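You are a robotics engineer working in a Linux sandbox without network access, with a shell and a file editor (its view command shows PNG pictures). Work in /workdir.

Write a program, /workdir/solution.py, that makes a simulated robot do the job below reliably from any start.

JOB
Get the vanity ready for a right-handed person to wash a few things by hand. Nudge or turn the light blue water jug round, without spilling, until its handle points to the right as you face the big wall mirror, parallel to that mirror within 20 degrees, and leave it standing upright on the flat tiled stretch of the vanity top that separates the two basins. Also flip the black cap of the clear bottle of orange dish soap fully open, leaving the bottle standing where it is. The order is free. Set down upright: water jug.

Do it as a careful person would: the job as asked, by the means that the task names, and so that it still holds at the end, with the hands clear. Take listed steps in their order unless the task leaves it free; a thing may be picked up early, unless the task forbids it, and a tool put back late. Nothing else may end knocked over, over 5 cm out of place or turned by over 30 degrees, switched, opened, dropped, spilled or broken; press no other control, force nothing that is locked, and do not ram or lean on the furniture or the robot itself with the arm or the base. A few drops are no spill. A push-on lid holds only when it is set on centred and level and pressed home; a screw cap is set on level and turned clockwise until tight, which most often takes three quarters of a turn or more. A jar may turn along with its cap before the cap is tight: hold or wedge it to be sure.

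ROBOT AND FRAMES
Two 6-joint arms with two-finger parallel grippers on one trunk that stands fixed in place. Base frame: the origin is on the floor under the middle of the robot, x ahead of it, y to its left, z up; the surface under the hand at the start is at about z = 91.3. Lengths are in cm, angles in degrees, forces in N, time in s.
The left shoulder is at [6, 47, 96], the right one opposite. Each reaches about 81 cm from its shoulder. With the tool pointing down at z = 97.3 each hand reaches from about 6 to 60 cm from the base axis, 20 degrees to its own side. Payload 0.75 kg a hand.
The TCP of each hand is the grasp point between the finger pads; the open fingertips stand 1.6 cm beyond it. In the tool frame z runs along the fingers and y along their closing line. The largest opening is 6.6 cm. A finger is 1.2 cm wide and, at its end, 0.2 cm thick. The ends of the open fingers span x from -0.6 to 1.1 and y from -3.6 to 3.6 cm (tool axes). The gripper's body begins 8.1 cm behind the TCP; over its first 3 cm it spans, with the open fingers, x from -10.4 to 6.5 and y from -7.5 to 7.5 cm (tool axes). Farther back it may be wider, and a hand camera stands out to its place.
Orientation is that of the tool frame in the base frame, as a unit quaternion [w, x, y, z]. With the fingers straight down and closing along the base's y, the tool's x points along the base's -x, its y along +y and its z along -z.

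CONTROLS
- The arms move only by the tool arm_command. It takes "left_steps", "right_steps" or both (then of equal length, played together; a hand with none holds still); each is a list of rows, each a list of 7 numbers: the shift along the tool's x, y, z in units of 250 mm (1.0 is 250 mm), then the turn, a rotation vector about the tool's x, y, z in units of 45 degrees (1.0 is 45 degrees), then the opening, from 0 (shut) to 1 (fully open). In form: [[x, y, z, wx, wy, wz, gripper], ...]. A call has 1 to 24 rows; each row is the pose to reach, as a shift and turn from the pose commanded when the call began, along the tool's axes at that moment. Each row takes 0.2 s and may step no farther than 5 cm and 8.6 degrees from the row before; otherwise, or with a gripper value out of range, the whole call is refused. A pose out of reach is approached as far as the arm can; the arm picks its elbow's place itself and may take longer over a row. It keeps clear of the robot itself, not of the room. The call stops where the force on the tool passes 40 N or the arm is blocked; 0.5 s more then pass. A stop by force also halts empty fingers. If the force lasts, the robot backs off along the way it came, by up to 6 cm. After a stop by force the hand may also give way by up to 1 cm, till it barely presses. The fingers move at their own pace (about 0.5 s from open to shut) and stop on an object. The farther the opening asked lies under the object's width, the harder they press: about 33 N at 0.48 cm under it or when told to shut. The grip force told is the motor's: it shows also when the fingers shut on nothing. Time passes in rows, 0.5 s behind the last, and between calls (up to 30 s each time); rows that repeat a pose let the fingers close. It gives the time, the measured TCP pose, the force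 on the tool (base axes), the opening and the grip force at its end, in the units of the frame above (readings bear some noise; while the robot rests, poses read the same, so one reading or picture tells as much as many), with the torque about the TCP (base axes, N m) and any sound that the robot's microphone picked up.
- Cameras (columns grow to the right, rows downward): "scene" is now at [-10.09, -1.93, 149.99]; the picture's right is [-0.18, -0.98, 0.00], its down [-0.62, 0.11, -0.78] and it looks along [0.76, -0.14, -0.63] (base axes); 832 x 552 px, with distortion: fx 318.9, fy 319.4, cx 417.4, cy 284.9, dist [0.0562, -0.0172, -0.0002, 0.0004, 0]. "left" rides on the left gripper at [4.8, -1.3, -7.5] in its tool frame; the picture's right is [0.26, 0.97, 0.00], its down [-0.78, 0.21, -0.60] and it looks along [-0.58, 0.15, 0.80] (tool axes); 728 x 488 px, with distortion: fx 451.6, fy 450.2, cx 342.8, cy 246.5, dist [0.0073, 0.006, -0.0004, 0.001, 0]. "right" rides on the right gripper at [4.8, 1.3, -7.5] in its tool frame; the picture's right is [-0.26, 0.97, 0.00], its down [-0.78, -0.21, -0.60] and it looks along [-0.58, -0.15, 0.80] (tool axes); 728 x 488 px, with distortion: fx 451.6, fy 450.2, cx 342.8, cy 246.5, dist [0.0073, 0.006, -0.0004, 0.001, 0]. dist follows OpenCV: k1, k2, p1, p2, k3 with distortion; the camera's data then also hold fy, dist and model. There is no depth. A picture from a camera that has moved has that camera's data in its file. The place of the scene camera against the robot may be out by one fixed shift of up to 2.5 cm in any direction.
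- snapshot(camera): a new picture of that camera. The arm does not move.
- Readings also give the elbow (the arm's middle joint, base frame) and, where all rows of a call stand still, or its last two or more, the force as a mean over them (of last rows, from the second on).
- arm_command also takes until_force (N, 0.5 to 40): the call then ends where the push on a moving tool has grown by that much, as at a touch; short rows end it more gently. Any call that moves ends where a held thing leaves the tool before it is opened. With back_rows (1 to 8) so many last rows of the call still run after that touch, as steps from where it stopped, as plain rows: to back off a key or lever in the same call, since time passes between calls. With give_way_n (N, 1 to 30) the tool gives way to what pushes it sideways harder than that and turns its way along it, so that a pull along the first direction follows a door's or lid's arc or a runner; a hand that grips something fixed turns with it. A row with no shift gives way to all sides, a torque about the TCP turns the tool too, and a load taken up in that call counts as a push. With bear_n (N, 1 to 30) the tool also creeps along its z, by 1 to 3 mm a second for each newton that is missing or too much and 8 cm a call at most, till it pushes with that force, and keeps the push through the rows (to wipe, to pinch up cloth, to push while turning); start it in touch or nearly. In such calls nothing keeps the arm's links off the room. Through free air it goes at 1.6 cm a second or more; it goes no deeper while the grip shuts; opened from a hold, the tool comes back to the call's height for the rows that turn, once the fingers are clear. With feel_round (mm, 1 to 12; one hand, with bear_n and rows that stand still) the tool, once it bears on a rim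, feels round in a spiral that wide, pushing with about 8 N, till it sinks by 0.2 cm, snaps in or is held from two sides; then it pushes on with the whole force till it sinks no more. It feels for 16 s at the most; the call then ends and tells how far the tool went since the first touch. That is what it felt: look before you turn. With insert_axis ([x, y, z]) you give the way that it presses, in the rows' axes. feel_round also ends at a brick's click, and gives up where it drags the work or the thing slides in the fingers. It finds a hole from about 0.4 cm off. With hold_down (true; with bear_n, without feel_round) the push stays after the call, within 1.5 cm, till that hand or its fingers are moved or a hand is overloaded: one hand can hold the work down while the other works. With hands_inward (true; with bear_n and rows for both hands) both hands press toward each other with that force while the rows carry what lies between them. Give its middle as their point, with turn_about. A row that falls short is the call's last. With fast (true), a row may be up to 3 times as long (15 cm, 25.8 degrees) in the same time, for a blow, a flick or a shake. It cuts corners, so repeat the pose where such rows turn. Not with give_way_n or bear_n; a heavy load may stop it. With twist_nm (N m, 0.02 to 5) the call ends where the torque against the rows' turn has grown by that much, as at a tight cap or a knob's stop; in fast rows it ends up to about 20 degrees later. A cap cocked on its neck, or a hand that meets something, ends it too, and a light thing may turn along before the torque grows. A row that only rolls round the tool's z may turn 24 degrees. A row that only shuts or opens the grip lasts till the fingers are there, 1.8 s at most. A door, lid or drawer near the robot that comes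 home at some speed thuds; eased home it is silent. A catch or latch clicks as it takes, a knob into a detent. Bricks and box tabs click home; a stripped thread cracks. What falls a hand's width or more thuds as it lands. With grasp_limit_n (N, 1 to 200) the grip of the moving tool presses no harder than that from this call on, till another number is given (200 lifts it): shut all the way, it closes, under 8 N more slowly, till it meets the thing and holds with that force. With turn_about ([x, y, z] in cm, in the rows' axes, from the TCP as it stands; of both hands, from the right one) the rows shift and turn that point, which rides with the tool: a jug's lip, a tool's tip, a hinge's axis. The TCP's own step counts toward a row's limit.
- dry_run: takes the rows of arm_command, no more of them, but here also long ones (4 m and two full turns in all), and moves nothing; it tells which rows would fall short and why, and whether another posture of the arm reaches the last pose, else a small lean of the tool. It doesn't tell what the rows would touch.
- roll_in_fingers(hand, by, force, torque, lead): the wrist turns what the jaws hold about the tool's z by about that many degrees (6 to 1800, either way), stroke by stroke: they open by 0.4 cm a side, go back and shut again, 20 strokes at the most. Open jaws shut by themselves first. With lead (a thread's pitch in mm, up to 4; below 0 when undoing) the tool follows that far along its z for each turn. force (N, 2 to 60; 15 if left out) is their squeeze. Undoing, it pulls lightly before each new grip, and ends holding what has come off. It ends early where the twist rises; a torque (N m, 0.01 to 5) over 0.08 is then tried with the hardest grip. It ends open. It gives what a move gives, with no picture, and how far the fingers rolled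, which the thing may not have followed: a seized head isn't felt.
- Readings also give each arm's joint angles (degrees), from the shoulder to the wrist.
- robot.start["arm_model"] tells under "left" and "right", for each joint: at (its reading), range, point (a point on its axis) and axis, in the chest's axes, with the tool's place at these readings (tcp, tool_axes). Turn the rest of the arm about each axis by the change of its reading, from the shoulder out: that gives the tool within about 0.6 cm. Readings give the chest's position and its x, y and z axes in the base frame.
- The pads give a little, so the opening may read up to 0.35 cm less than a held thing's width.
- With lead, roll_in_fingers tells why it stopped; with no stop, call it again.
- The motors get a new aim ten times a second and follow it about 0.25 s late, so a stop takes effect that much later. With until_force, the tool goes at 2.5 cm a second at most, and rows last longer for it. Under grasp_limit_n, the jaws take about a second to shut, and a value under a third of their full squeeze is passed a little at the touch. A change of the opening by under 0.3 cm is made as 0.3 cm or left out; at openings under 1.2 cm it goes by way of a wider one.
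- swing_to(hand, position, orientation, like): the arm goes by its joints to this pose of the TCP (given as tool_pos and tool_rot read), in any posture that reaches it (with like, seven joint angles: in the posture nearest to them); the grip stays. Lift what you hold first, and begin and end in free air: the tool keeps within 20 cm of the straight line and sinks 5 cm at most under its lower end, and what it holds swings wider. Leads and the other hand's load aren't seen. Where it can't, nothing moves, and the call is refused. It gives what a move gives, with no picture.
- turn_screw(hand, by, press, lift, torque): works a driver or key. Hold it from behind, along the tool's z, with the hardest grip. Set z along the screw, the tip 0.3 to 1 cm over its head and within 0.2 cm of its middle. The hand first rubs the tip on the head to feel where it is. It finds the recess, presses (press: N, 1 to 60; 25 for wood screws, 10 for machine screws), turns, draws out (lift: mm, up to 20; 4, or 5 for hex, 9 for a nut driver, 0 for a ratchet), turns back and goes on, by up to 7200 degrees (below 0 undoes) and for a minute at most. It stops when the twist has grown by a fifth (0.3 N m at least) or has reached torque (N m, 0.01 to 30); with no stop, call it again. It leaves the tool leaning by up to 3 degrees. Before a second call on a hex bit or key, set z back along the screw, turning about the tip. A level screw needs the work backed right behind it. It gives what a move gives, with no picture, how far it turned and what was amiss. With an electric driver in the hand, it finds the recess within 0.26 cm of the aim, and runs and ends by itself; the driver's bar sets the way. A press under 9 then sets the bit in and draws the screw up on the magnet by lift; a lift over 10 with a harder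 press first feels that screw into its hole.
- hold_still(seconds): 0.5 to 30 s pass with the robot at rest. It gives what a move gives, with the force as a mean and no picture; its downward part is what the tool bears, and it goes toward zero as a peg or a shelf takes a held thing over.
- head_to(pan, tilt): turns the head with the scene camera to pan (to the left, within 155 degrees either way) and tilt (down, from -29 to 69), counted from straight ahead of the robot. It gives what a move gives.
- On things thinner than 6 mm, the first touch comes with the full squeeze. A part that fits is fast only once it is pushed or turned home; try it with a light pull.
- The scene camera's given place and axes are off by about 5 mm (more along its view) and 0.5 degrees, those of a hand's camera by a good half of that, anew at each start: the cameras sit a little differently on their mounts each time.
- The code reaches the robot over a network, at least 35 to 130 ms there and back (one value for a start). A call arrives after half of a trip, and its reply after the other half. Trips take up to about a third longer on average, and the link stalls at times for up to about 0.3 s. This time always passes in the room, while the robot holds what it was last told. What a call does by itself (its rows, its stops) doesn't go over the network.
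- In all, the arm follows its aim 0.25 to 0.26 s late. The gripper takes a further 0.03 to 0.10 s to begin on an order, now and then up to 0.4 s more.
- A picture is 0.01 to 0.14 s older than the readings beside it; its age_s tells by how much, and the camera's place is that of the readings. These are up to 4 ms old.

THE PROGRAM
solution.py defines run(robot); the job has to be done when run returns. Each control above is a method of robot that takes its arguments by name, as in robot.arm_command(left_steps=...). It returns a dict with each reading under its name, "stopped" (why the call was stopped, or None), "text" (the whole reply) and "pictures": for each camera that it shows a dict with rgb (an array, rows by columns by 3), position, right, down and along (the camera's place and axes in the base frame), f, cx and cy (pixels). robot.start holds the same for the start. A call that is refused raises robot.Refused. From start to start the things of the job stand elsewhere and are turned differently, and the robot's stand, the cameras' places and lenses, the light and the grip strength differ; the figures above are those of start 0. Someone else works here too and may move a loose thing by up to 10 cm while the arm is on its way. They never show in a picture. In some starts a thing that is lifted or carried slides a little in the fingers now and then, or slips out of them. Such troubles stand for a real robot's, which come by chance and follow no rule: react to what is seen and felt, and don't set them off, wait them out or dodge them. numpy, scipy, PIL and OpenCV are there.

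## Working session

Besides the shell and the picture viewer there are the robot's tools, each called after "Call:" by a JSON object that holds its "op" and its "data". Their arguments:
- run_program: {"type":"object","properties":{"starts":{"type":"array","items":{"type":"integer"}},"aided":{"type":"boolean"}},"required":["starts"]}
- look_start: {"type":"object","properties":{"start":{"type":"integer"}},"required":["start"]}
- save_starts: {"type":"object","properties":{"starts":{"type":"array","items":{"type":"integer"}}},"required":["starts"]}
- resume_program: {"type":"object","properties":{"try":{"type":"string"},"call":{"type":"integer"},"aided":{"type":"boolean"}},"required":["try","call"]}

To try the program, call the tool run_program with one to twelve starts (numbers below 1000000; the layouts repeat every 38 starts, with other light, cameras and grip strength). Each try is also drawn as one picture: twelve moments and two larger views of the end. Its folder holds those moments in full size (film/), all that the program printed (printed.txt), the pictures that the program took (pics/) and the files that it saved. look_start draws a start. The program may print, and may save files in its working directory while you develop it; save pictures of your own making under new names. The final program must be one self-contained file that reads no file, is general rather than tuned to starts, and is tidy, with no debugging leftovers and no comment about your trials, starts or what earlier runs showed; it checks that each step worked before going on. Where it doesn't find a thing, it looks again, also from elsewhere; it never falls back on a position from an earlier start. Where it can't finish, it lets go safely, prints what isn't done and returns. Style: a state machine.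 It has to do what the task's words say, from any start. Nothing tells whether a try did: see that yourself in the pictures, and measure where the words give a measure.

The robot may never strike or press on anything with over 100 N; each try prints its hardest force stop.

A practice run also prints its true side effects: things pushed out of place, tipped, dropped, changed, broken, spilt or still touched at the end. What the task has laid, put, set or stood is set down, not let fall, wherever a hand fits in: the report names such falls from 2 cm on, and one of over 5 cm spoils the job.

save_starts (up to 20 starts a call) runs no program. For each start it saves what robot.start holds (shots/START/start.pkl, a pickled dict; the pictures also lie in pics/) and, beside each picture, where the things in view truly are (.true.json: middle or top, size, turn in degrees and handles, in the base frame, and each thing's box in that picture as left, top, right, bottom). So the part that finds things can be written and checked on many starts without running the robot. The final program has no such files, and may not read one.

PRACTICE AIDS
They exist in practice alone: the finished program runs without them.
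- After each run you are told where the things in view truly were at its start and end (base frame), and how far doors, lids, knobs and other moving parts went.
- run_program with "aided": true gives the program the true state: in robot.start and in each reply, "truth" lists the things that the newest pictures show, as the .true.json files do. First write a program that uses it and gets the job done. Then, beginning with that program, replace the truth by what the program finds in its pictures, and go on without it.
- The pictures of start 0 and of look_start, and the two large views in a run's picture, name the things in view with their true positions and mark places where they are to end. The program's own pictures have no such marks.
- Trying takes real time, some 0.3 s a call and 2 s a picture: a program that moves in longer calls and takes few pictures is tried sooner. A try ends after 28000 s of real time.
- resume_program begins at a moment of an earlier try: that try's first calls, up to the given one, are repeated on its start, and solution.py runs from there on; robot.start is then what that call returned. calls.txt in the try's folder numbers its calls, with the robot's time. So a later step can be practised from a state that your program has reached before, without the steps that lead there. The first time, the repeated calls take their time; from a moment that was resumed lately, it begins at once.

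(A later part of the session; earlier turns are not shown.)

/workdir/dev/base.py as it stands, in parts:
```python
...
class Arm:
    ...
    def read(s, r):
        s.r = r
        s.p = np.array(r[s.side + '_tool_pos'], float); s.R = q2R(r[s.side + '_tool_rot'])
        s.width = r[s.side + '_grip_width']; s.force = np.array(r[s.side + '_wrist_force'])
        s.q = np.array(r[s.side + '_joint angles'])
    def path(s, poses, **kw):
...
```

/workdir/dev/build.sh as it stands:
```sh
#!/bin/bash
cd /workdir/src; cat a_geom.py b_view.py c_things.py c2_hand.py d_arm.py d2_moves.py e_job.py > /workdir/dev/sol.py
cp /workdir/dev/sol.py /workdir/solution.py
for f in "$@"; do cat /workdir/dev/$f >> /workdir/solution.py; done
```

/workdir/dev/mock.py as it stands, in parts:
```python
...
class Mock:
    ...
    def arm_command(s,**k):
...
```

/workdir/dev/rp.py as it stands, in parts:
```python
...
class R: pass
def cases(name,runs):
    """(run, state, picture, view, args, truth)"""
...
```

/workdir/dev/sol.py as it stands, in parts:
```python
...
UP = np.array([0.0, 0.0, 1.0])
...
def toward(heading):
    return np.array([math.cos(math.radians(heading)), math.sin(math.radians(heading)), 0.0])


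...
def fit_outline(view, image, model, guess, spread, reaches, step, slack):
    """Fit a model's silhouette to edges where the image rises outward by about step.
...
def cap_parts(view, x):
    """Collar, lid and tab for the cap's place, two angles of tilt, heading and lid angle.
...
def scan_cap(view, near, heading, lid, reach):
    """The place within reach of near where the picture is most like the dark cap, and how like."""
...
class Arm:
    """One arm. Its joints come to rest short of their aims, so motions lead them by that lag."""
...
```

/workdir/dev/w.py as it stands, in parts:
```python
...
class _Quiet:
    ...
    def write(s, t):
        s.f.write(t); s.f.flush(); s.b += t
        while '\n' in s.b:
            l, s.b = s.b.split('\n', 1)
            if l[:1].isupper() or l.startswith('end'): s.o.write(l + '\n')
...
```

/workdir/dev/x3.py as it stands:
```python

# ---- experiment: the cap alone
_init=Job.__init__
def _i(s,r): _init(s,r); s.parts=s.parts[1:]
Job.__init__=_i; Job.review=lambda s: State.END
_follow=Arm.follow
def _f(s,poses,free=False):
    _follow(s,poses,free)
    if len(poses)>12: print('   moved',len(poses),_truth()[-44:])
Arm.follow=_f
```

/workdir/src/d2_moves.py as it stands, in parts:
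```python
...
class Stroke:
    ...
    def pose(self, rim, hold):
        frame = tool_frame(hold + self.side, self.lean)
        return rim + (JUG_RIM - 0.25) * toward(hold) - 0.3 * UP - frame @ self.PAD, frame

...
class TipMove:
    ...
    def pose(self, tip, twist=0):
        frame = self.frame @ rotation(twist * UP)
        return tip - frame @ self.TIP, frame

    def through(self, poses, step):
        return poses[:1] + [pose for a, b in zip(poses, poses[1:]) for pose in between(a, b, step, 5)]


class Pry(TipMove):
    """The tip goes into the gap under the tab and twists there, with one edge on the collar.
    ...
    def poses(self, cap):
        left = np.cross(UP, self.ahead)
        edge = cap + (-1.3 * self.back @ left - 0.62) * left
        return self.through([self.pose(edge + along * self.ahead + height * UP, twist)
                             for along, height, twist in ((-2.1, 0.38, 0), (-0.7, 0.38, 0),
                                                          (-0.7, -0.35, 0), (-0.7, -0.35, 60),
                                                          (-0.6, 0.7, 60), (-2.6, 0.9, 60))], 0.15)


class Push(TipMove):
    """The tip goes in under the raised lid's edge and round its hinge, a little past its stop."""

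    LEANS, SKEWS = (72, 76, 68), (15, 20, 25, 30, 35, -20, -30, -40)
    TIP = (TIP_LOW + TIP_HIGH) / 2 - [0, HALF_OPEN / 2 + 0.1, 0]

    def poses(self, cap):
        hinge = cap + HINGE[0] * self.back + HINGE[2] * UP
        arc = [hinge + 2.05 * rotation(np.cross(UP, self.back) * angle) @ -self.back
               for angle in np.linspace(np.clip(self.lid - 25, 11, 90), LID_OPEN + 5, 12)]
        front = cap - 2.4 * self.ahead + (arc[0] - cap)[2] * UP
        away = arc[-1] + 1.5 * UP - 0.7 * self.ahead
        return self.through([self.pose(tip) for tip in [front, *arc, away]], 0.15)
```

```bash
cd /workdir/dev; python3 sm.py 026; sed -n '/^find_bottle/,$p' ../runs/026_start56/full.txt | cut -c1-230; ls ../runs/026_start56 ../runs/026_start56/pics; cat rd.py pics.py
```

```text
026_start113 H-172 [turn -86 slide [-8.82 -2.83] lean 0 hold 90 side 90] gJ0.68 w0.26 H-86 [turn -86 slide [ 0.14 -0.57] lean 0 hold -130 side 90] gJ0.82 w0.37 iJ0.63 H-36 [turn -36 slide [ 0.2 -0.14] lean 0 hold -90 side 90] gJ0.85 w0.59 H-18 [turn -33 slide [0.14 0.16] lean 0 hold -90 side 90] gJ0.72 w0.37 iJ0.65 H2 (49: 0.090 at 24, others 0.048) (34: 0.154 at 27, others 0.062) L58 check_lidC0.77 L151
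026_start41 H-77 [turn -77 slide [5.46 3.85] lean 0 hold 90 side -90] gJ0.70 w0.28 H-3 find_tabC0.75 (39: 0.230 at 29, others 0.061) L95 L154
026_start54 H173 [turn 86 slide [-10.35 -3.22] lean 0 hold 50 side 90] gJ0.81 w0.45 F30 iJ0.68 H91 [turn 91 slide [-0.15 -0.08] lean 0 hold -90 side 90] gJ0.99 w0.3 H9 (41: 0.196 at 26, others 0.074) L63 L155
026_start56 H-113 [turn -113 slide [4.47 2.9 ] lean 0 hold 90 side -90] gJ0.92 w0.26 H-3 (38: 0.259 at 26, others 0.047) L0 (53: 0.236 at 23, others 0.063) L118 L155
026_start62 fJ0.65 iJ0.66 H-102 [turn -102 slide [ 7.02 -0.13] lean 0 hold 130 side -90] gJ0.86 w0.28 H-2 (35: 0.194 at 27, others 0.047) L105 L154
026_start70 H140 [turn 70 slide [-10.57 4.15] lean -24 hold -50 side 90] gJ0.97 w0.5 H72 [turn 72 slide [0.17 0.18] lean 0 hold -90 side 90] gJ0.99 w0.29 F30 H4 (39: 0.338 at 28, others 0.048) L107 P6[-0.17  0.21 -0.06] L158
find_bottle t=56 call 20
   find_bottle [ 60.  -30.5 110.3]
   find_cap [ 57.76 -31.57 111.71   0.9   -0.82  17.28   0.  ] share 0.95  | J[36.7, 7.3, 98.3] y-86.0 t0 B[57.8, -31.2, 100.8] y-62.0 t0 L-0.0
find_tab t=62 call 23
   find_cap [ 57.54 -31.78 111.75   3.3    1.13  17.02   0.  ] share 0.86  | J[36.7, 7.3, 98.3] y-86.0 t0 B[57.8, -31.2, 100.8] y-62.0 t0 L-0.0
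   gloss from 38: 0.259 at 26, others 0.047
pry_lid t=64 call 25
   find_cap [ 57.21 -33.37 109.81   2.35   1.67  26.71  -0.86] share 1.00  | J[36.7, 7.3, 98.3] y-86.0 t0 B[57.8, -31.2, 100.8] y-62.0 t0 L-0.0
   place 1 moves, miss [-0.11  0.   -0.17] askew 0.9
   find_cap [ 57.45 -33.42 109.68   2.33   2.13  25.96  -9.26] share 0.78  | J[36.7, 7.3, 98.3] y-86.0 t0 B[57.8, -31.2, 100.8] y-62.0 t0 L-0.0
   place 1 moves, miss [ 0.01 -0.01  0.01] askew 1.2
check_lid t=92 call 35
   find_cap [ 57.55 -32.96 111.19   0.79   0.91  25.66   0.03] share 0.94 [(0, 50), (6, 45), (63, 15), (85, 2), (123, -7), (153, -12)] | J[36.7, 7.3, 98.3] y-86.0 t0 B[56.9, -31.9, 100.8] y-65.0 t0 L-0.0
The lid stands at 0 degrees
find_tab t=95 call 37
   find_cap [ 56.76 -33.08 111.62   1.48  -0.47  24.97   0.55] share 0.95  | J[36.7, 7.3, 98.3] y-86.0 t0 B[56.9, -31.9, 100.8] y-65.0 t0 L-0.0
   gloss from 53: 0.236 at 23, others 0.063
pry_lid t=104 call 39
   find_cap [ 56.22 -34.02 109.79   2.73   2.12  20.12  -0.12] share 1.00  | J[36.7, 7.3, 98.3] y-86.0 t0 B[56.9, -31.9, 100.8] y-65.0 t0 L-0.0
   place 1 moves, miss [ 0.06 -0.13 -0.17] askew 0.5
   find_cap [ 56.43 -34.02 109.53   2.56   2.26  23.54  -5.28] share 0.85  | J[36.7, 7.3, 98.3] y-86.0 t0 B[56.9, -31.9, 100.8] y-65.0 t0 L-0.0
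   place 1 moves, miss [ 0.07 -0.07  0.01] askew 0.6
check_lid t=130 call 49
   find_cap [ 57.58 -33.04 111.01   2.07   1.21  19.4  118.33] share 0.91 [(-30, 44), (32, 27), (51, 32), (115, 66), (118, 71), (123, 61)] | J[36.7, 7.3, 98.3] y-86.0 t0 B[56.9, -31.9, 100.8] y-66.0 t0 L118.8
The lid stands at 118 degrees
push_lid t=133 call 51
   find_cap [ 57.07 -33.5  111.46   2.71   0.21  18.18 122.17] share 0.88  | J[36.7, 7.3, 98.3] y-86.0 t0 B[56.9, -31.9, 100.8] y-66.0 t0 L118.8
   place 1 moves, miss [-0.08 -0.07 -0.01] askew 0.5
   find_cap [ 57.01 -33.56 111.27   2.94   0.37  18.6  123.92] share 0.86  | J[36.7, 7.3, 98.3] y-86.0 t0 B[56.9, -31.9, 100.8] y-66.0 t0 L118.8
   place 1 moves, miss [-0.04  0.09 -0.05] askew 0.8
check_lid t=165 call 60
   find_cap [ 57.48 -33.03 111.19   1.64   0.78  21.85 155.45] share 0.84 [(-23, 34), (27, 25), (63, 27), (91, 29), (145, 43), (155, 56)] | J[36.7, 7.3, 98.3] y-86.0 t0 B[56.9, -31.9, 100.8] y-66.0 t0 L150.0
The lid stands at 155 degrees
review t=181 call 64
   find_jug [ 38.71  10.02 106.58  -0.66   1.29] share 0.72  | J[36.7, 7.3, 98.3] y-86.0 t0 B[56.9, -31.9, 100.8] y-66.0 t0 L150.0
   bearing plain 0.70 at -88
   find_bottle [ 59.  -31.5 110.3]
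Done: turning the jug
Done: opening the cap
end t=181
../runs/026_start56:
calls.txt
film
film.png
full.txt
log.pkl
pics
printed.txt
solution.py

../runs/026_start56/pics:
000_left.json
000_left.png
000_right.json
000_right.png
000_scene.json
000_scene.png
001_scene.json
001_scene.png
007_left.json
007_left.png
008_scene.json
008_scene.png
012_left.json
012_left.png
025_left.json
025_left.png
026_scene.json
026_scene.png
029_scene.json
029_scene.png
032_right.json
032_right.png
034_right.json
034_right.png
038_right.json
038_right.png
040_right.json
040_right.png
051_right.json
051_right.png
054_right.json
054_right.png
058_right.json
058_right.png
060_right.json
060_right.png
069_right.json
069_right.png
072_right.json
072_right.png
074_right.json
074_right.png
083_right.json
083_right.png
087_scene.json
087_scene.png
088_scene.json
088_scene.png
from rp import *
d,a,b=sys.argv[1],int(sys.argv[2]),int(sys.argv[3]); side=sys.argv[4] if len(sys.argv)>4 else 'right'
L=[l for l in pickle.load(open(glob.glob(f'/workdir/runs/{d}*/log.pkl')[0],'rb')) if isinstance(l[2],dict)]
from scipy.spatial.transform import Rotation as Ro
for i,(st,n,r) in enumerate(L,1):
    if a<=i<=b and n!='snapshot':
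        q=r[side+'_tool_rot']; F=Ro.from_quat([*q[1:],q[0]]).as_matrix(); P=np.array(r[side+'_tool_pos'])
        T={t['name']:t for t in r.get('truth') or []}; B=T.get('dish soap bottle' if side=='right' else 'water jug',{})
        print(i,st,P,'low',P+F@TIP_LOW,'lean %.1f'%np.degrees(np.arccos(-F[2,2])),'w',r[side+'_grip_width'],r[side+'_grasp_force'],'F',r[side+'_wrist_force'],r[side+'_torque'],B.get('centre'),B.get('yaw'),B.get('tilt'),T.get('dish soap bottle lid',{}).get('now'))
from rp import *
L=pickle.load(open(glob.glob(f'/workdir/runs/{sys.argv[1]}*/log.pkl')[0],'rb')); ims=[]
for st,n,rep in L:
    if n=='snapshot' and 'right' in rep['pictures']: ims.append(label((255*(rep['pictures']['right']['rgb']/255.)**.6).astype('uint8')[::1,::1],str(len(ims))))
    if n=='find_cap' and rep[2]:
        v=View(dict(position=rep[0],right=rep[1][:,0],down=rep[1][:,1],along=rep[1][:,2],**{k:pic[k] for k in('f','fy','cx','cy','dist','rgb')}))
        for part in cap_parts(v,max(rep[2],key=lambda f:(f[1]-.35)*f[2])[0]): cv2.polylines(ims[-1],[cv2.convexHull((v.project(part)*16).astype('int32'))],True,(255,0,0),1,cv2.LINE_AA,4)
    if n=='snapshot': (cam,pic),=rep['pictures'].items()
sel=eval(sys.argv[2]) if len(sys.argv)>2 else range(len(ims))
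sheet([ims[i] for i in sel],3 if len(sel)>4 else 2)
```

```bash
cd /workdir/dev; cat rp.py; python3 pics.py 026_start56 "[2,3,6,7]"; python3 rd.py 026_start56 26 50; cat ../runs/026_start56/calls.txt | sed -n 36,48p | cut -c1-200
```

```text
import pickle,glob,sys,time,os
import sol
from sol import *
from PIL import Image
np.set_printoptions(precision=2,suppress=True,linewidth=200)
class R: pass
def cases(name,runs):
    """(run, state, picture, view, args, truth)"""
    for run in runs:
        f=glob.glob(f'/workdir/runs/{run}*/log.pkl')
        if not f: continue
        L=pickle.load(open(f[0],'rb')); T={}; W={'left':6.6,'right':6.6}
        for st,n,rep in L:
            if n==name:
                v=View(pic); v.position,v.axes=rep[0],rep[1]
                if cam!='scene':
                    k='shots' ; s0=pickle.load(open('/workdir/shots/0/start.pkl','rb')) if not hasattr(cases,'s0') else cases.s0; cases.s0=s0
                    if not hasattr(cases,'A'): r=R(); r.start=s0; cases.A={k:Arm(r,k) for k in('left','right')}
                    c=cases.A[cam].camera; c.certainty=0 if W[cam]>6.4 else 1
                    fr=v.axes@c.axes.T; v2=c.view(pic,(v.position-fr@c.position,fr),W[cam]); v.usable=v2.usable
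                yield os.path.basename(os.path.dirname(f[0])),st,cam,pic,v,rep[3],dict(T)
            elif isinstance(rep,dict):
                for t in rep.get('truth') or []: T[t['name']]=t
                for k in W: W[k]=rep.get(k+'_grip_width',W[k])
                if n=='snapshot': (cam,pic),=rep['pictures'].items()
def sheet(ims,cols,out='/workdir/view/a.png'):
    ims=list(ims); ims+=[ims[0]*0]*(-len(ims)%cols)
    Image.fromarray(np.vstack([np.hstack(ims[i:i+cols]) for i in range(0,len(ims),cols)])).save(out)
def label(im,t):
    im=np.ascontiguousarray(im); cv2.putText(im,t,(3,14),0,.45,(255,255,0),1,cv2.LINE_AA); return im
26 pry_lid [ 50.86 -33.17 117.78] low [ 52.3  -32.46 117.55] lean 84.5 w 3.18 0.2 F [1.3, 1.9, 6.8] [-0.21, 0.11, -0.36] [57.8, -31.2, 100.8] -62.0 0 -0.0
27 pry_lid [ 51.85 -35.35 115.87] low [ 53.36 -34.78 115.83] lean 88.7 w 3.18 0.1 F [2.4, -0.2, 6.1] [-0.11, 0.02, 0.01] [57.8, -31.2, 100.8] -62.0 0 -0.0
29 pry_lid [ 53.47 -35.76 111.9 ] low [ 54.98 -35.18 111.85] lean 88.2 w 3.18 0.1 F [1.6, 2.4, 7.9] [-0.24, 0.24, -0.25] [57.8, -31.2, 100.8] -62.0 0 -0.0
31 pry_lid [ 54.46 -35.49 111.88] low [ 55.98 -34.92 111.82] lean 88.0 w 3.18 0.0 F [-14.9, -3.0, -3.0] [0.03, -0.23, 0.33] [57.8, -31.2, 100.8] -62.0 0 -0.0
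32 pry_lid [ 56.27 -35.8  110.65] low [ 57.75 -35.16 110.46] lean 89.0 w 3.18 0.2 F [-10.7, 0.4, 1.2] [-0.17, 0.15, -0.21] [58.0, -31.0, 100.9] -64.0 2 -0.0
33 pry_lid [ 55.07 -37.06 111.85] low [ 56.52 -36.37 111.61] lean 89.2 w 3.18 0.0 F [17.1, 1.2, -1.3] [-0.04, 0.25, -0.3] [56.9, -31.9, 100.8] -65.0 0 -0.0
34 pry_lid [ 54.8  -37.26 111.89] low [ 56.25 -36.57 111.65] lean 89.2 w 3.18 0.0 F [16.5, 2.5, -1.4] [-0.11, 0.23, -0.35] [56.9, -31.9, 100.8] -65.0 0 -0.0
35 pry_lid [ 51.02 -39.32 116.47] low [ 52.47 -38.63 116.24] lean 89.3 w 3.18 0.2 F [16.4, -0.8, 0.7] [0.17, -0.21, 0.27] [56.9, -31.9, 100.8] -65.0 0 -0.0
36 check_lid [ 57.36 -39.06 114.54] low [ 57.74 -37.53 114.17] lean 85.5 w 6.59 0.2 F [-19.5, 6.0, -4.1] [0.07, -0.07, -0.4] [56.9, -31.9, 100.8] -65.0 0 -0.0
38 find_tab [ 56.08 -34.73 115.75] low [ 57.24 -34.03 114.87] lean 65.9 w 6.59 0.0 F [17.8, -0.9, 5.0] [0.1, 0.25, 0.32] [56.9, -31.9, 100.8] -65.0 0 -0.0
40 pry_lid [ 50.84 -35.78 116.87] low [ 52.36 -35.23 116.8 ] lean 88.6 w 3.18 0.1 F [15.0, 1.8, 2.2] [-0.15, 0.1, -0.08] [56.9, -31.9, 100.8] -65.0 0 -0.0
41 pry_lid [ 50.78 -36.53 116.14] low [ 52.32 -36.03 116.12] lean 89.3 w 3.18 0.1 F [15.9, 1.7, 1.8] [0.0, 0.03, -0.01] [56.9, -31.9, 100.8] -65.0 0 -0.0
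43 pry_lid [ 52.52 -36.36 111.87] low [ 54.06 -35.87 111.84] lean 88.8 w 3.18 0.0 F [2.1, 0.1, 8.1] [-0.24, 0.33, -0.2] [56.9, -31.9, 100.8] -65.0 0 -0.0
45 pry_lid [ 53.35 -36.   111.71] low [ 54.89 -35.51 111.67] lean 88.6 w 3.18 0.0 F [-13.9, -2.9, -2.5] [0.08, -0.2, 0.24] [56.9, -31.9, 100.8] -65.0 0 -0.0
46 pry_lid [ 54.99 -36.42 111.23] low [ 56.5  -35.86 111.06] lean 89.9 w 3.15 0.0 F [-12.9, -0.3, 3.6] [-0.06, 0.12, -0.14] [57.0, -31.8, 100.8] -66.0 1 118.8
47 pry_lid [ 53.72 -37.43 111.84] low [ 55.2  -36.81 111.6 ] lean 89.2 w 3.18 0.2 F [15.7, 2.1, -0.9] [-0.09, 0.25, -0.33] [56.9, -31.9, 100.8] -66.0 0 118.8
48 pry_lid [ 53.5  -37.6  111.87] low [ 54.98 -36.98 111.63] lean 89.2 w 3.18 0.1 F [15.8, 1.8, -0.4] [-0.14, 0.27, -0.29] [56.9, -31.9, 100.8] -66.0 0 118.8
49 pry_lid [ 49.64 -39.53 116.63] low [ 51.12 -38.91 116.41] lean 89.7 w 3.18 0.1 F [15.8, -0.5, 1.1] [0.19, -0.18, 0.24] [56.9, -31.9, 100.8] -66.0 0 118.8
50 check_lid [ 55.97 -39.61 114.38] low [ 56.42 -38.1  114.01] lean 85.6 w 6.59 0.0 F [-18.2, 5.8, -4.7] [0.03, -0.08, -0.38] [56.9, -31.9, 100.8] -66.0 0 118.8
36 94.8 s arm_command
37 94.9 s snapshot
38 103.5 s arm_command
39 103.6 s snapshot
40 109.7 s arm_command
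41 110.9 s arm_command
42 111.0 s snapshot
43 113.9 s arm_command
44 114.0 s snapshot
45 116.1 s arm_command
46 121.6 s arm_command
47 127.0 s arm_command
48 128.1 s arm_command
```

View /workdir/view/a.png

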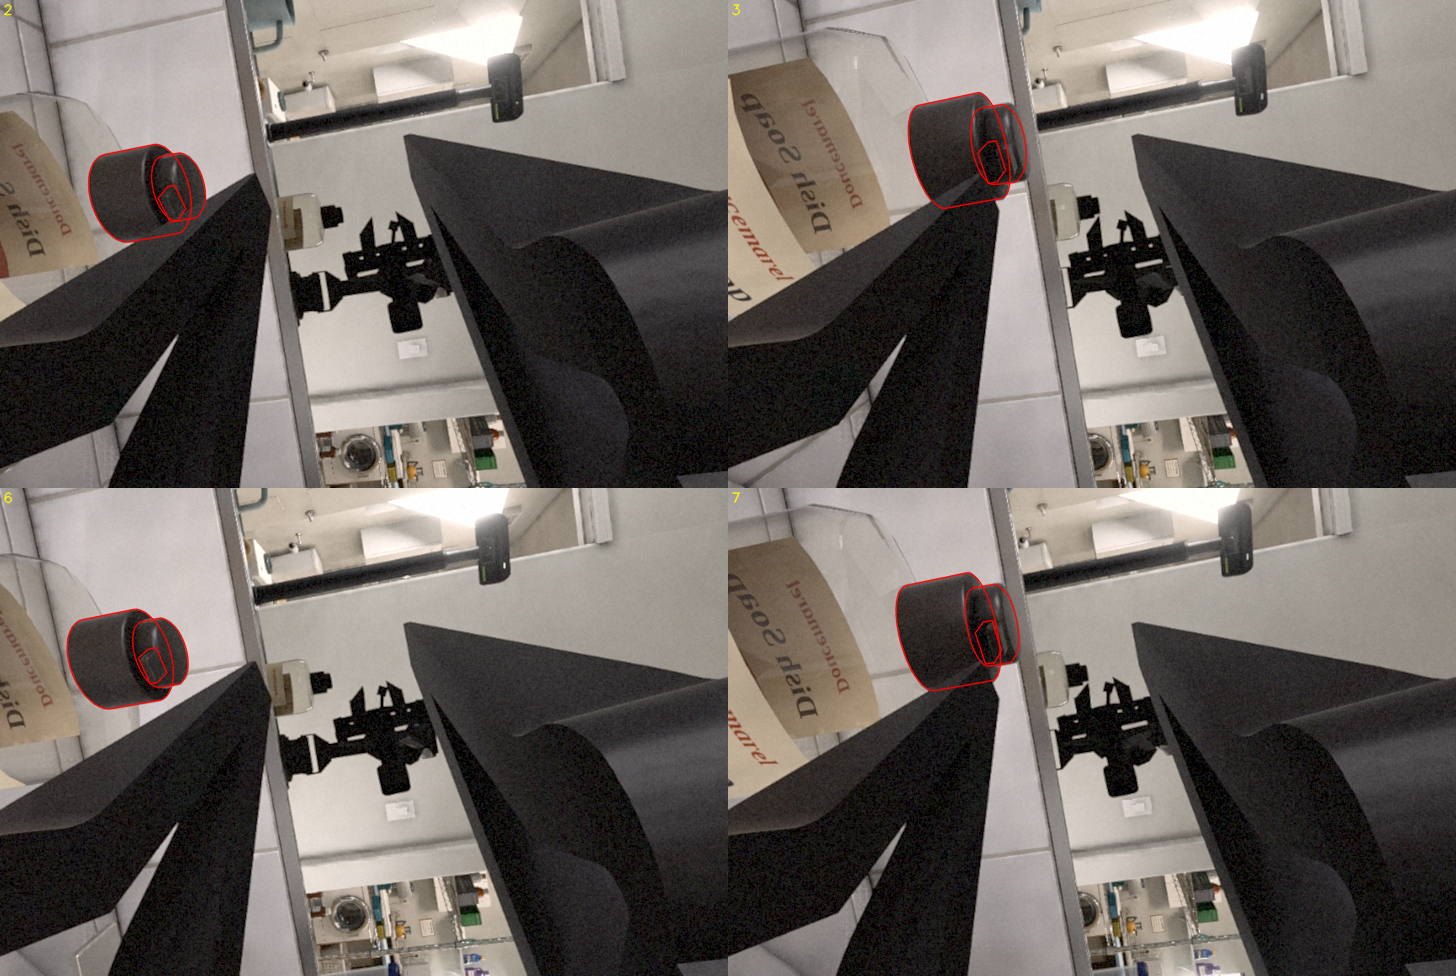

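```bash
cd /workdir/dev; ls ../runs | grep -E '^0(1[5-9]|2)' | tr '\n' ' '; cat > pf.py <<'E'
from rp import *
from scipy.spatial.transform import Rotation as Ro
from multiprocessing import Pool
def fit(v,near,hinge,reach,sp):
    lk,place=scan_cap(v,near,hinge,0,reach)
    return fit_outline(v,v.light,lambda x:cap_parts(v,x),[*place,0,0,hinge,0],sp,(12,6,3,2),.25,1.2)
r=R(); r.start=pickle.load(open('/workdir/shots/0/start.pkl','rb')); A=Arm(r,'right')
def one(run):
    out=[]
    L=[l for l in pickle.load(open(f'/workdir/runs/{run}/log.pkl','rb'))]
    cs=[c for c in cases('find_cap',[run]) if c[1]=='pry_lid']
    # contact readings: second arm_command.. find the 24-row call after the last place
    idx=[i for i,l in enumerate(L) if l[0]=='pry_lid' and l[1]=='arm_command']
    groups=[]
    for i in idx:
        if groups and all(l[0]=='pry_lid' for l in L[groups[-1][-1]:i]): groups[-1].append(i)
        else: groups.append([i])
    for g,k in zip(groups,range(0,len(cs),2)):
        if k+1>=len(cs): break
        ts=[L[i][2]['time_s'] for i in g]; dt=np.diff(ts)
        last=[j for j,d in enumerate(dt) if d>5.2]
        if len(last)<2: continue
        i=g[last[-2]+1]; i0=g[last[-2]]
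        def tip(i):
            P,F=A.pose(np.array(L[i][2]['right_joint angles'])[A.moving]); return P+F@Pry.TIP
        T={t['name']:t for t in L[g[-1]][2].get('truth') or []}
        s=f'{run:14s} drop {tip(i)[2]-tip(i0)[2]:5.2f} lid {T.get("dish soap bottle lid",{}).get("now")!s:6}'
        row=[]
        for sp in ([2,2,2,1.5,1.5,5,10],[2,2,2,1.5,1.5,5,.5],[2,2,2,.7,.7,3,.5]):
            for c in cs[k:k+2]:
                v,a=c[4],c[5]; x,sh,_=fit(v,a[0],a[1],a[3],sp); d=tip(i)-x[:3]
                d0=tip(i0)-x[:3]
                row.append([d[2],d0@toward(32),d0@toward(122),sh,x[6]])
        out.append((s,np.array(row)))
    return out
if __name__=='__main__':
    runs=[os.path.basename(d) for p in sys.argv[1:] for d in sorted(glob.glob(f'/workdir/runs/{p}*')) if os.path.exists(d+'/log.pkl')]
    with Pool(2) as p: res=sum(p.map(one,runs),[])
    for s,row in res: print(s,'z',row[:,0],'al',row[:,1],'si',row[:,2],'lid',row[:2,4].round())
    M=np.array([r for s,r in res if 'lid -0.0' not in s and 'lid 0.0' not in s]); print(M.mean(0).T); print(M.std(0).T)
E
OMP_NUM_THREADS=1 python3 pf.py 021 022 023 024 025 026
```

```text
015_start0 016_start0 017_start12 017_start23 017_start32 017_start37 018_start0 018_start1 018_start12 018_start14 018_start2 018_start23 018_start24 018_start37 019_start0 020_start32 021_start0 021_start14 021_start23 021_start37 022_start16 022_start21 022_start26 022_start27 022_start35 022_start6 023_start108 023_start145 023_start183 023_start27 023_start6 023_start75 024_start213 024_start251 024_start290 024_start75 025_start37 025_start75 026_start113 026_start41 026_start54 026_start56 026_start62 026_start70 021_start0     drop -0.13 lid 109.0  z [-0.04  0.09 -0.05  0.08 -0.04  0.09] al [-2.13 -2.14 -2.12 -2.13 -2.12 -2.14] si [-0.51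 -0.54 -0.51 -0.54 -0.51 -0.54] lid [0. 0.]
021_start14    drop -0.32 lid 86.3   z [0.21 0.07 0.2  0.07 0.21 0.08] al [-2.03 -2.1  -2.03 -2.1  -2.04 -2.12] si [-0.6  -0.64 -0.61 -0.64 -0.6  -0.63] lid [ 0. -0.]
021_start23    drop -0.20 lid 71.3   z [0.16 0.17 0.17 0.17 0.19 0.18] al [-2.   -2.09 -2.02 -2.09 -2.06 -2.11] si [-0.86 -0.65 -0.85 -0.65 -0.86 -0.65] lid [-1. -0.]
021_start37    drop -0.06 lid 45.7   z [0.41 0.27 0.4  0.25 0.4  0.29] al [-1.93 -2.03 -1.92 -2.01 -1.92 -2.08] si [-0.08 -0.44 -0.09 -0.45 -0.04 -0.4 ] lid [1. 1.]
022_start16    drop -0.31 lid 96.2   z [0.24 0.16 0.23 0.16 0.25 0.18] al [-1.98 -2.07 -1.96 -2.07 -1.98 -2.13] si [-0.04 -0.43 -0.05 -0.43 -0.02 -0.39] lid [1. 0.]
022_start21    drop -0.25 lid 50.0   z [0.11 0.12 0.14 0.15 0.21 0.16] al [-2.15 -2.08 -2.2  -2.14 -2.4  -2.21] si [-0.76 -0.48 -0.74 -0.46 -0.75 -0.47] lid [-2. -2.]
022_start26    drop -0.33 lid 94.4   z [-0.16 -0.07 -0.19 -0.07 -0.18 -0.06] al [-2.03 -1.97 -1.98 -1.97 -1.99 -1.99] si [-0.3  -0.5  -0.32 -0.5  -0.31 -0.49] lid [1. 0.]
022_start27    drop -0.36 lid 110.0  z [0.29 0.13 0.3  0.14 0.32 0.18] al [-2.01 -2.22 -2.02 -2.24 -2.07 -2.34] si [ 0.06 -0.37  0.07 -0.37  0.1  -0.33] lid [ -1. -23.]
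022_start35    drop -0.17 lid 135.9  z [0.19 0.11 0.19 0.1  0.2  0.11] al [-1.95 -2.1  -1.95 -2.07 -1.97 -2.1 ] si [-0.39 -0.46 -0.4  -0.47 -0.39 -0.46] lid [-0. -6.]
022_start6     drop -0.22 lid 73.0   z [0.09 0.04 0.1  0.04 0.1  0.05] al [-2.1  -2.1  -2.11 -2.11 -2.12 -2.15] si [-0.51 -0.59 -0.51 -0.58 -0.5  -0.57] lid [-0. -0.]
023_start108   drop -0.20 lid 79.0   z [0.17 0.13 0.17 0.15 0.19 0.15] al [-1.87 -1.98 -1.88 -2.02 -1.9  -2.04] si [-0.65 -0.57 -0.65 -0.55 -0.65 -0.55] lid [-1. -4.]
023_start145   drop -0.25 lid 88.9   z [-0.04  0.09 -0.04  0.09 -0.04  0.1 ] al [-2.17 -2.14 -2.17 -2.14 -2.17 -2.15] si [-0.53 -0.56 -0.53 -0.56 -0.53 -0.55] lid [0. 0.]
023_start183   drop -0.23 lid 115.0  z [0.06 0.12 0.06 0.12 0.06 0.13] al [-2.13 -2.15 -2.12 -2.14 -2.12 -2.16] si [-0.45 -0.55 -0.45 -0.56 -0.44 -0.55] lid [0. 0.]
023_start27    drop -0.11 lid 111.5  z [0.16 0.25 0.16 0.25 0.2  0.27] al [-1.85 -2.1  -1.85 -2.1  -1.89 -2.17] si [ 0.08 -0.59  0.08 -0.59  0.12 -0.57] lid [ -0. -30.]
023_start6     drop -0.36 lid 72.8   z [-0.06 -0.09 -0.06 -0.09 -0.06 -0.08] al [-2.05 -2.08 -2.04 -2.07 -2.05 -2.08] si [-0.51 -0.62 -0.51 -0.62 -0.51 -0.61] lid [0. 0.]
023_start75    drop -0.22 lid 87.6   z [0.19 0.11 0.19 0.12 0.21 0.18] al [-1.93 -2.08 -1.94 -2.08 -1.96 -2.21] si [-0.06 -0.47 -0.06 -0.47 -0.01 -0.41] lid [-0. -0.]
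024_start213   drop -0.27 lid 107.8  z [0.15 0.13 0.17 0.12 0.18 0.13] al [-1.91 -1.98 -1.94 -1.94 -1.97 -1.99] si [-0.86 -0.68 -0.85 -0.69 -0.87 -0.69] lid [-1. -3.]
024_start251   drop -0.32 lid 68.2   z [0.17 0.1  0.19 0.11 0.2  0.11] al [-2.01 -2.04 -2.04 -2.04 -2.06 -2.05] si [-0.62 -0.45 -0.61 -0.45 -0.63 -0.45] lid [-1. -0.]
024_start290   drop -0.25 lid 108.6  z [0.08 0.08 0.07 0.09 0.07 0.1 ] al [-2.18 -2.09 -2.17 -2.11 -2.18 -2.13] si [-0.54 -0.57 -0.54 -0.56 -0.55 -0.56] lid [ 0. -0.]
024_start75    drop -0.10 lid 87.8   z [0.11 0.18 0.11 0.17 0.12 0.23] al [-1.98 -2.14 -1.99 -2.13 -2.   -2.25] si [ 0.01 -0.39  0.01 -0.39  0.07 -0.34] lid [-0.  0.]
025_start37    drop -0.31 lid 45.7   z [0.28 0.19 0.28 0.18 0.29 0.22] al [-1.88 -2.04 -1.88 -2.02 -1.88 -2.09] si [-0.01 -0.56 -0.01 -0.56  0.04 -0.51] lid [0. 0.]
025_start75    drop -0.32 lid 86.5   z [0.19 0.16 0.19 0.16 0.21 0.17] al [-1.95 -2.08 -1.95 -2.09 -1.97 -2.11] si [-0.16 -0.53 -0.16 -0.52 -0.11 -0.49] lid [0. 0.]
026_start113   drop -0.24 lid 58.6   z [0.17 0.13 0.17 0.13 0.2  0.18] al [-1.9  -2.04 -1.9  -2.04 -1.93 -2.15] si [-0.21 -0.66 -0.21 -0.66 -0.15 -0.6 ] lid [0. 0.]
026_start41    drop -0.27 lid 96.3   z [0.03 0.08 0.03 0.09 0.02 0.08] al [-2.2  -2.06 -2.19 -2.08 -2.16 -2.06] si [-0.59 -0.59 -0.59 -0.59 -0.62 -0.6 ] lid [ 1. -0.]
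026_start54    drop -0.14 lid 63.6   z [0.06 0.14 0.06 0.13 0.07 0.16] al [-2.06 -2.13 -2.05 -2.11 -2.07 -2.18] si [-0.24 -0.51 -0.24 -0.51 -0.21 -0.48] lid [0. 1.]
026_start56    drop -1.01 lid -0.0   z [-0.75 -0.62 -0.72 -0.63 -0.7  -0.62] al [-1.94 -2.11 -1.98 -2.07 -2.   -2.11] si [-0.64 -0.47 -0.63 -0.47 -0.64 -0.47] lid [-1. -9.]
026_start56    drop -0.21 lid 118.8  z [-0.08  0.19 -0.07  0.18 -0.06  0.2 ] al [-1.93 -2.11 -1.93 -2.07 -1.95 -2.15] si [-0.55 -0.45 -0.55 -0.45 -0.56 -0.44] lid [-0. -5.]
026_start62    drop -0.28 lid 108.6  z [0.01 0.02 0.01 0.03 0.   0.03] al [-2.15 -2.08 -2.15 -2.11 -2.15 -2.11] si [-0.66 -0.56 -0.66 -0.55 -0.67 -0.55] lid [-0. -0.]
026_start70    drop -0.18 lid 107.5  z [0.19 0.14 0.2  0.14 0.21 0.17] al [-1.97 -2.1  -1.98 -2.1  -2.   -2.17] si [-0.58 -0.53 -0.57 -0.53 -0.58 -0.52] lid [-1.  0.]
[[ 0.12  0.12  0.12  0.12  0.13  0.13]
 [-2.02 -2.08 -2.02 -2.08 -2.04 -2.13]
 [-0.4  -0.53 -0.4  -0.53 -0.38 -0.51]
 [ 1.    0.96  1.    0.97  0.94  0.89]
 [-0.09 -2.59  0.   -0.01 -0.02  0.03]]
[[0.12 0.08 0.13 0.07 0.13 0.08]
 [0.1  0.05 0.1  0.06 0.11 0.07]
 [0.28 0.08 0.28 0.08 0.3  0.09]
 [0.   0.06 0.   0.04 0.08 0.11]
 [0.57 6.94 0.05 0.07 0.07 0.12]]
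```

```bash
cd /workdir; python3 - <<'E'
p='src/d2_moves.py'; s=open(p).read()
old=s[s.index("        return self.through([self.pose(edge + along"):s.index("class Push")]
new='''        way = [(-2.1, 0.38, 0), *((-0.7, height, 0) for height in np.linspace(0.38, -0.35, 15)),
               (-0.7, -0.35, 60), (-0.6, 0.7, 60), (-2.6, 0.9, 60)]
        return self.through([self.pose(edge + along * self.ahead + height * UP, twist)
                             for along, height, twist in way], 0.15)


'''
s=s.replace(old,new); open(p,'w').write(s)
E
bash dev/build.sh w.py x3.py; sed -n '/^class Pry/,/^class Push/p' src/d2_moves.py
```

```text
class Pry(TipMove):
    """The tip goes into the gap under the tab and twists there, with one edge on the collar.

    It is pushed a little too far and then lowered: should it meet the tab's front,
    the bottle leans away and swings back as soon as the tip is level with the gap.
    """

    LEANS, SKEWS = (89, 85), (4, 8, 12, 0, 16, -4, 20, -10, 25, -20)
    TIP = TIP_LOW - [0, HALF_OPEN / 2 + 0.2, 0]

    def poses(self, cap):
        left = np.cross(UP, self.ahead)
        edge = cap + (-1.3 * self.back @ left - 0.62) * left
        way = [(-2.1, 0.38, 0), *((-0.7, height, 0) for height in np.linspace(0.38, -0.35, 15)),
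               (-0.7, -0.35, 60), (-0.6, 0.7, 60), (-2.6, 0.9, 60)]
        return self.through([self.pose(edge + along * self.ahead + height * UP, twist)
                             for along, height, twist in way], 0.15)


class Push(TipMove):
```

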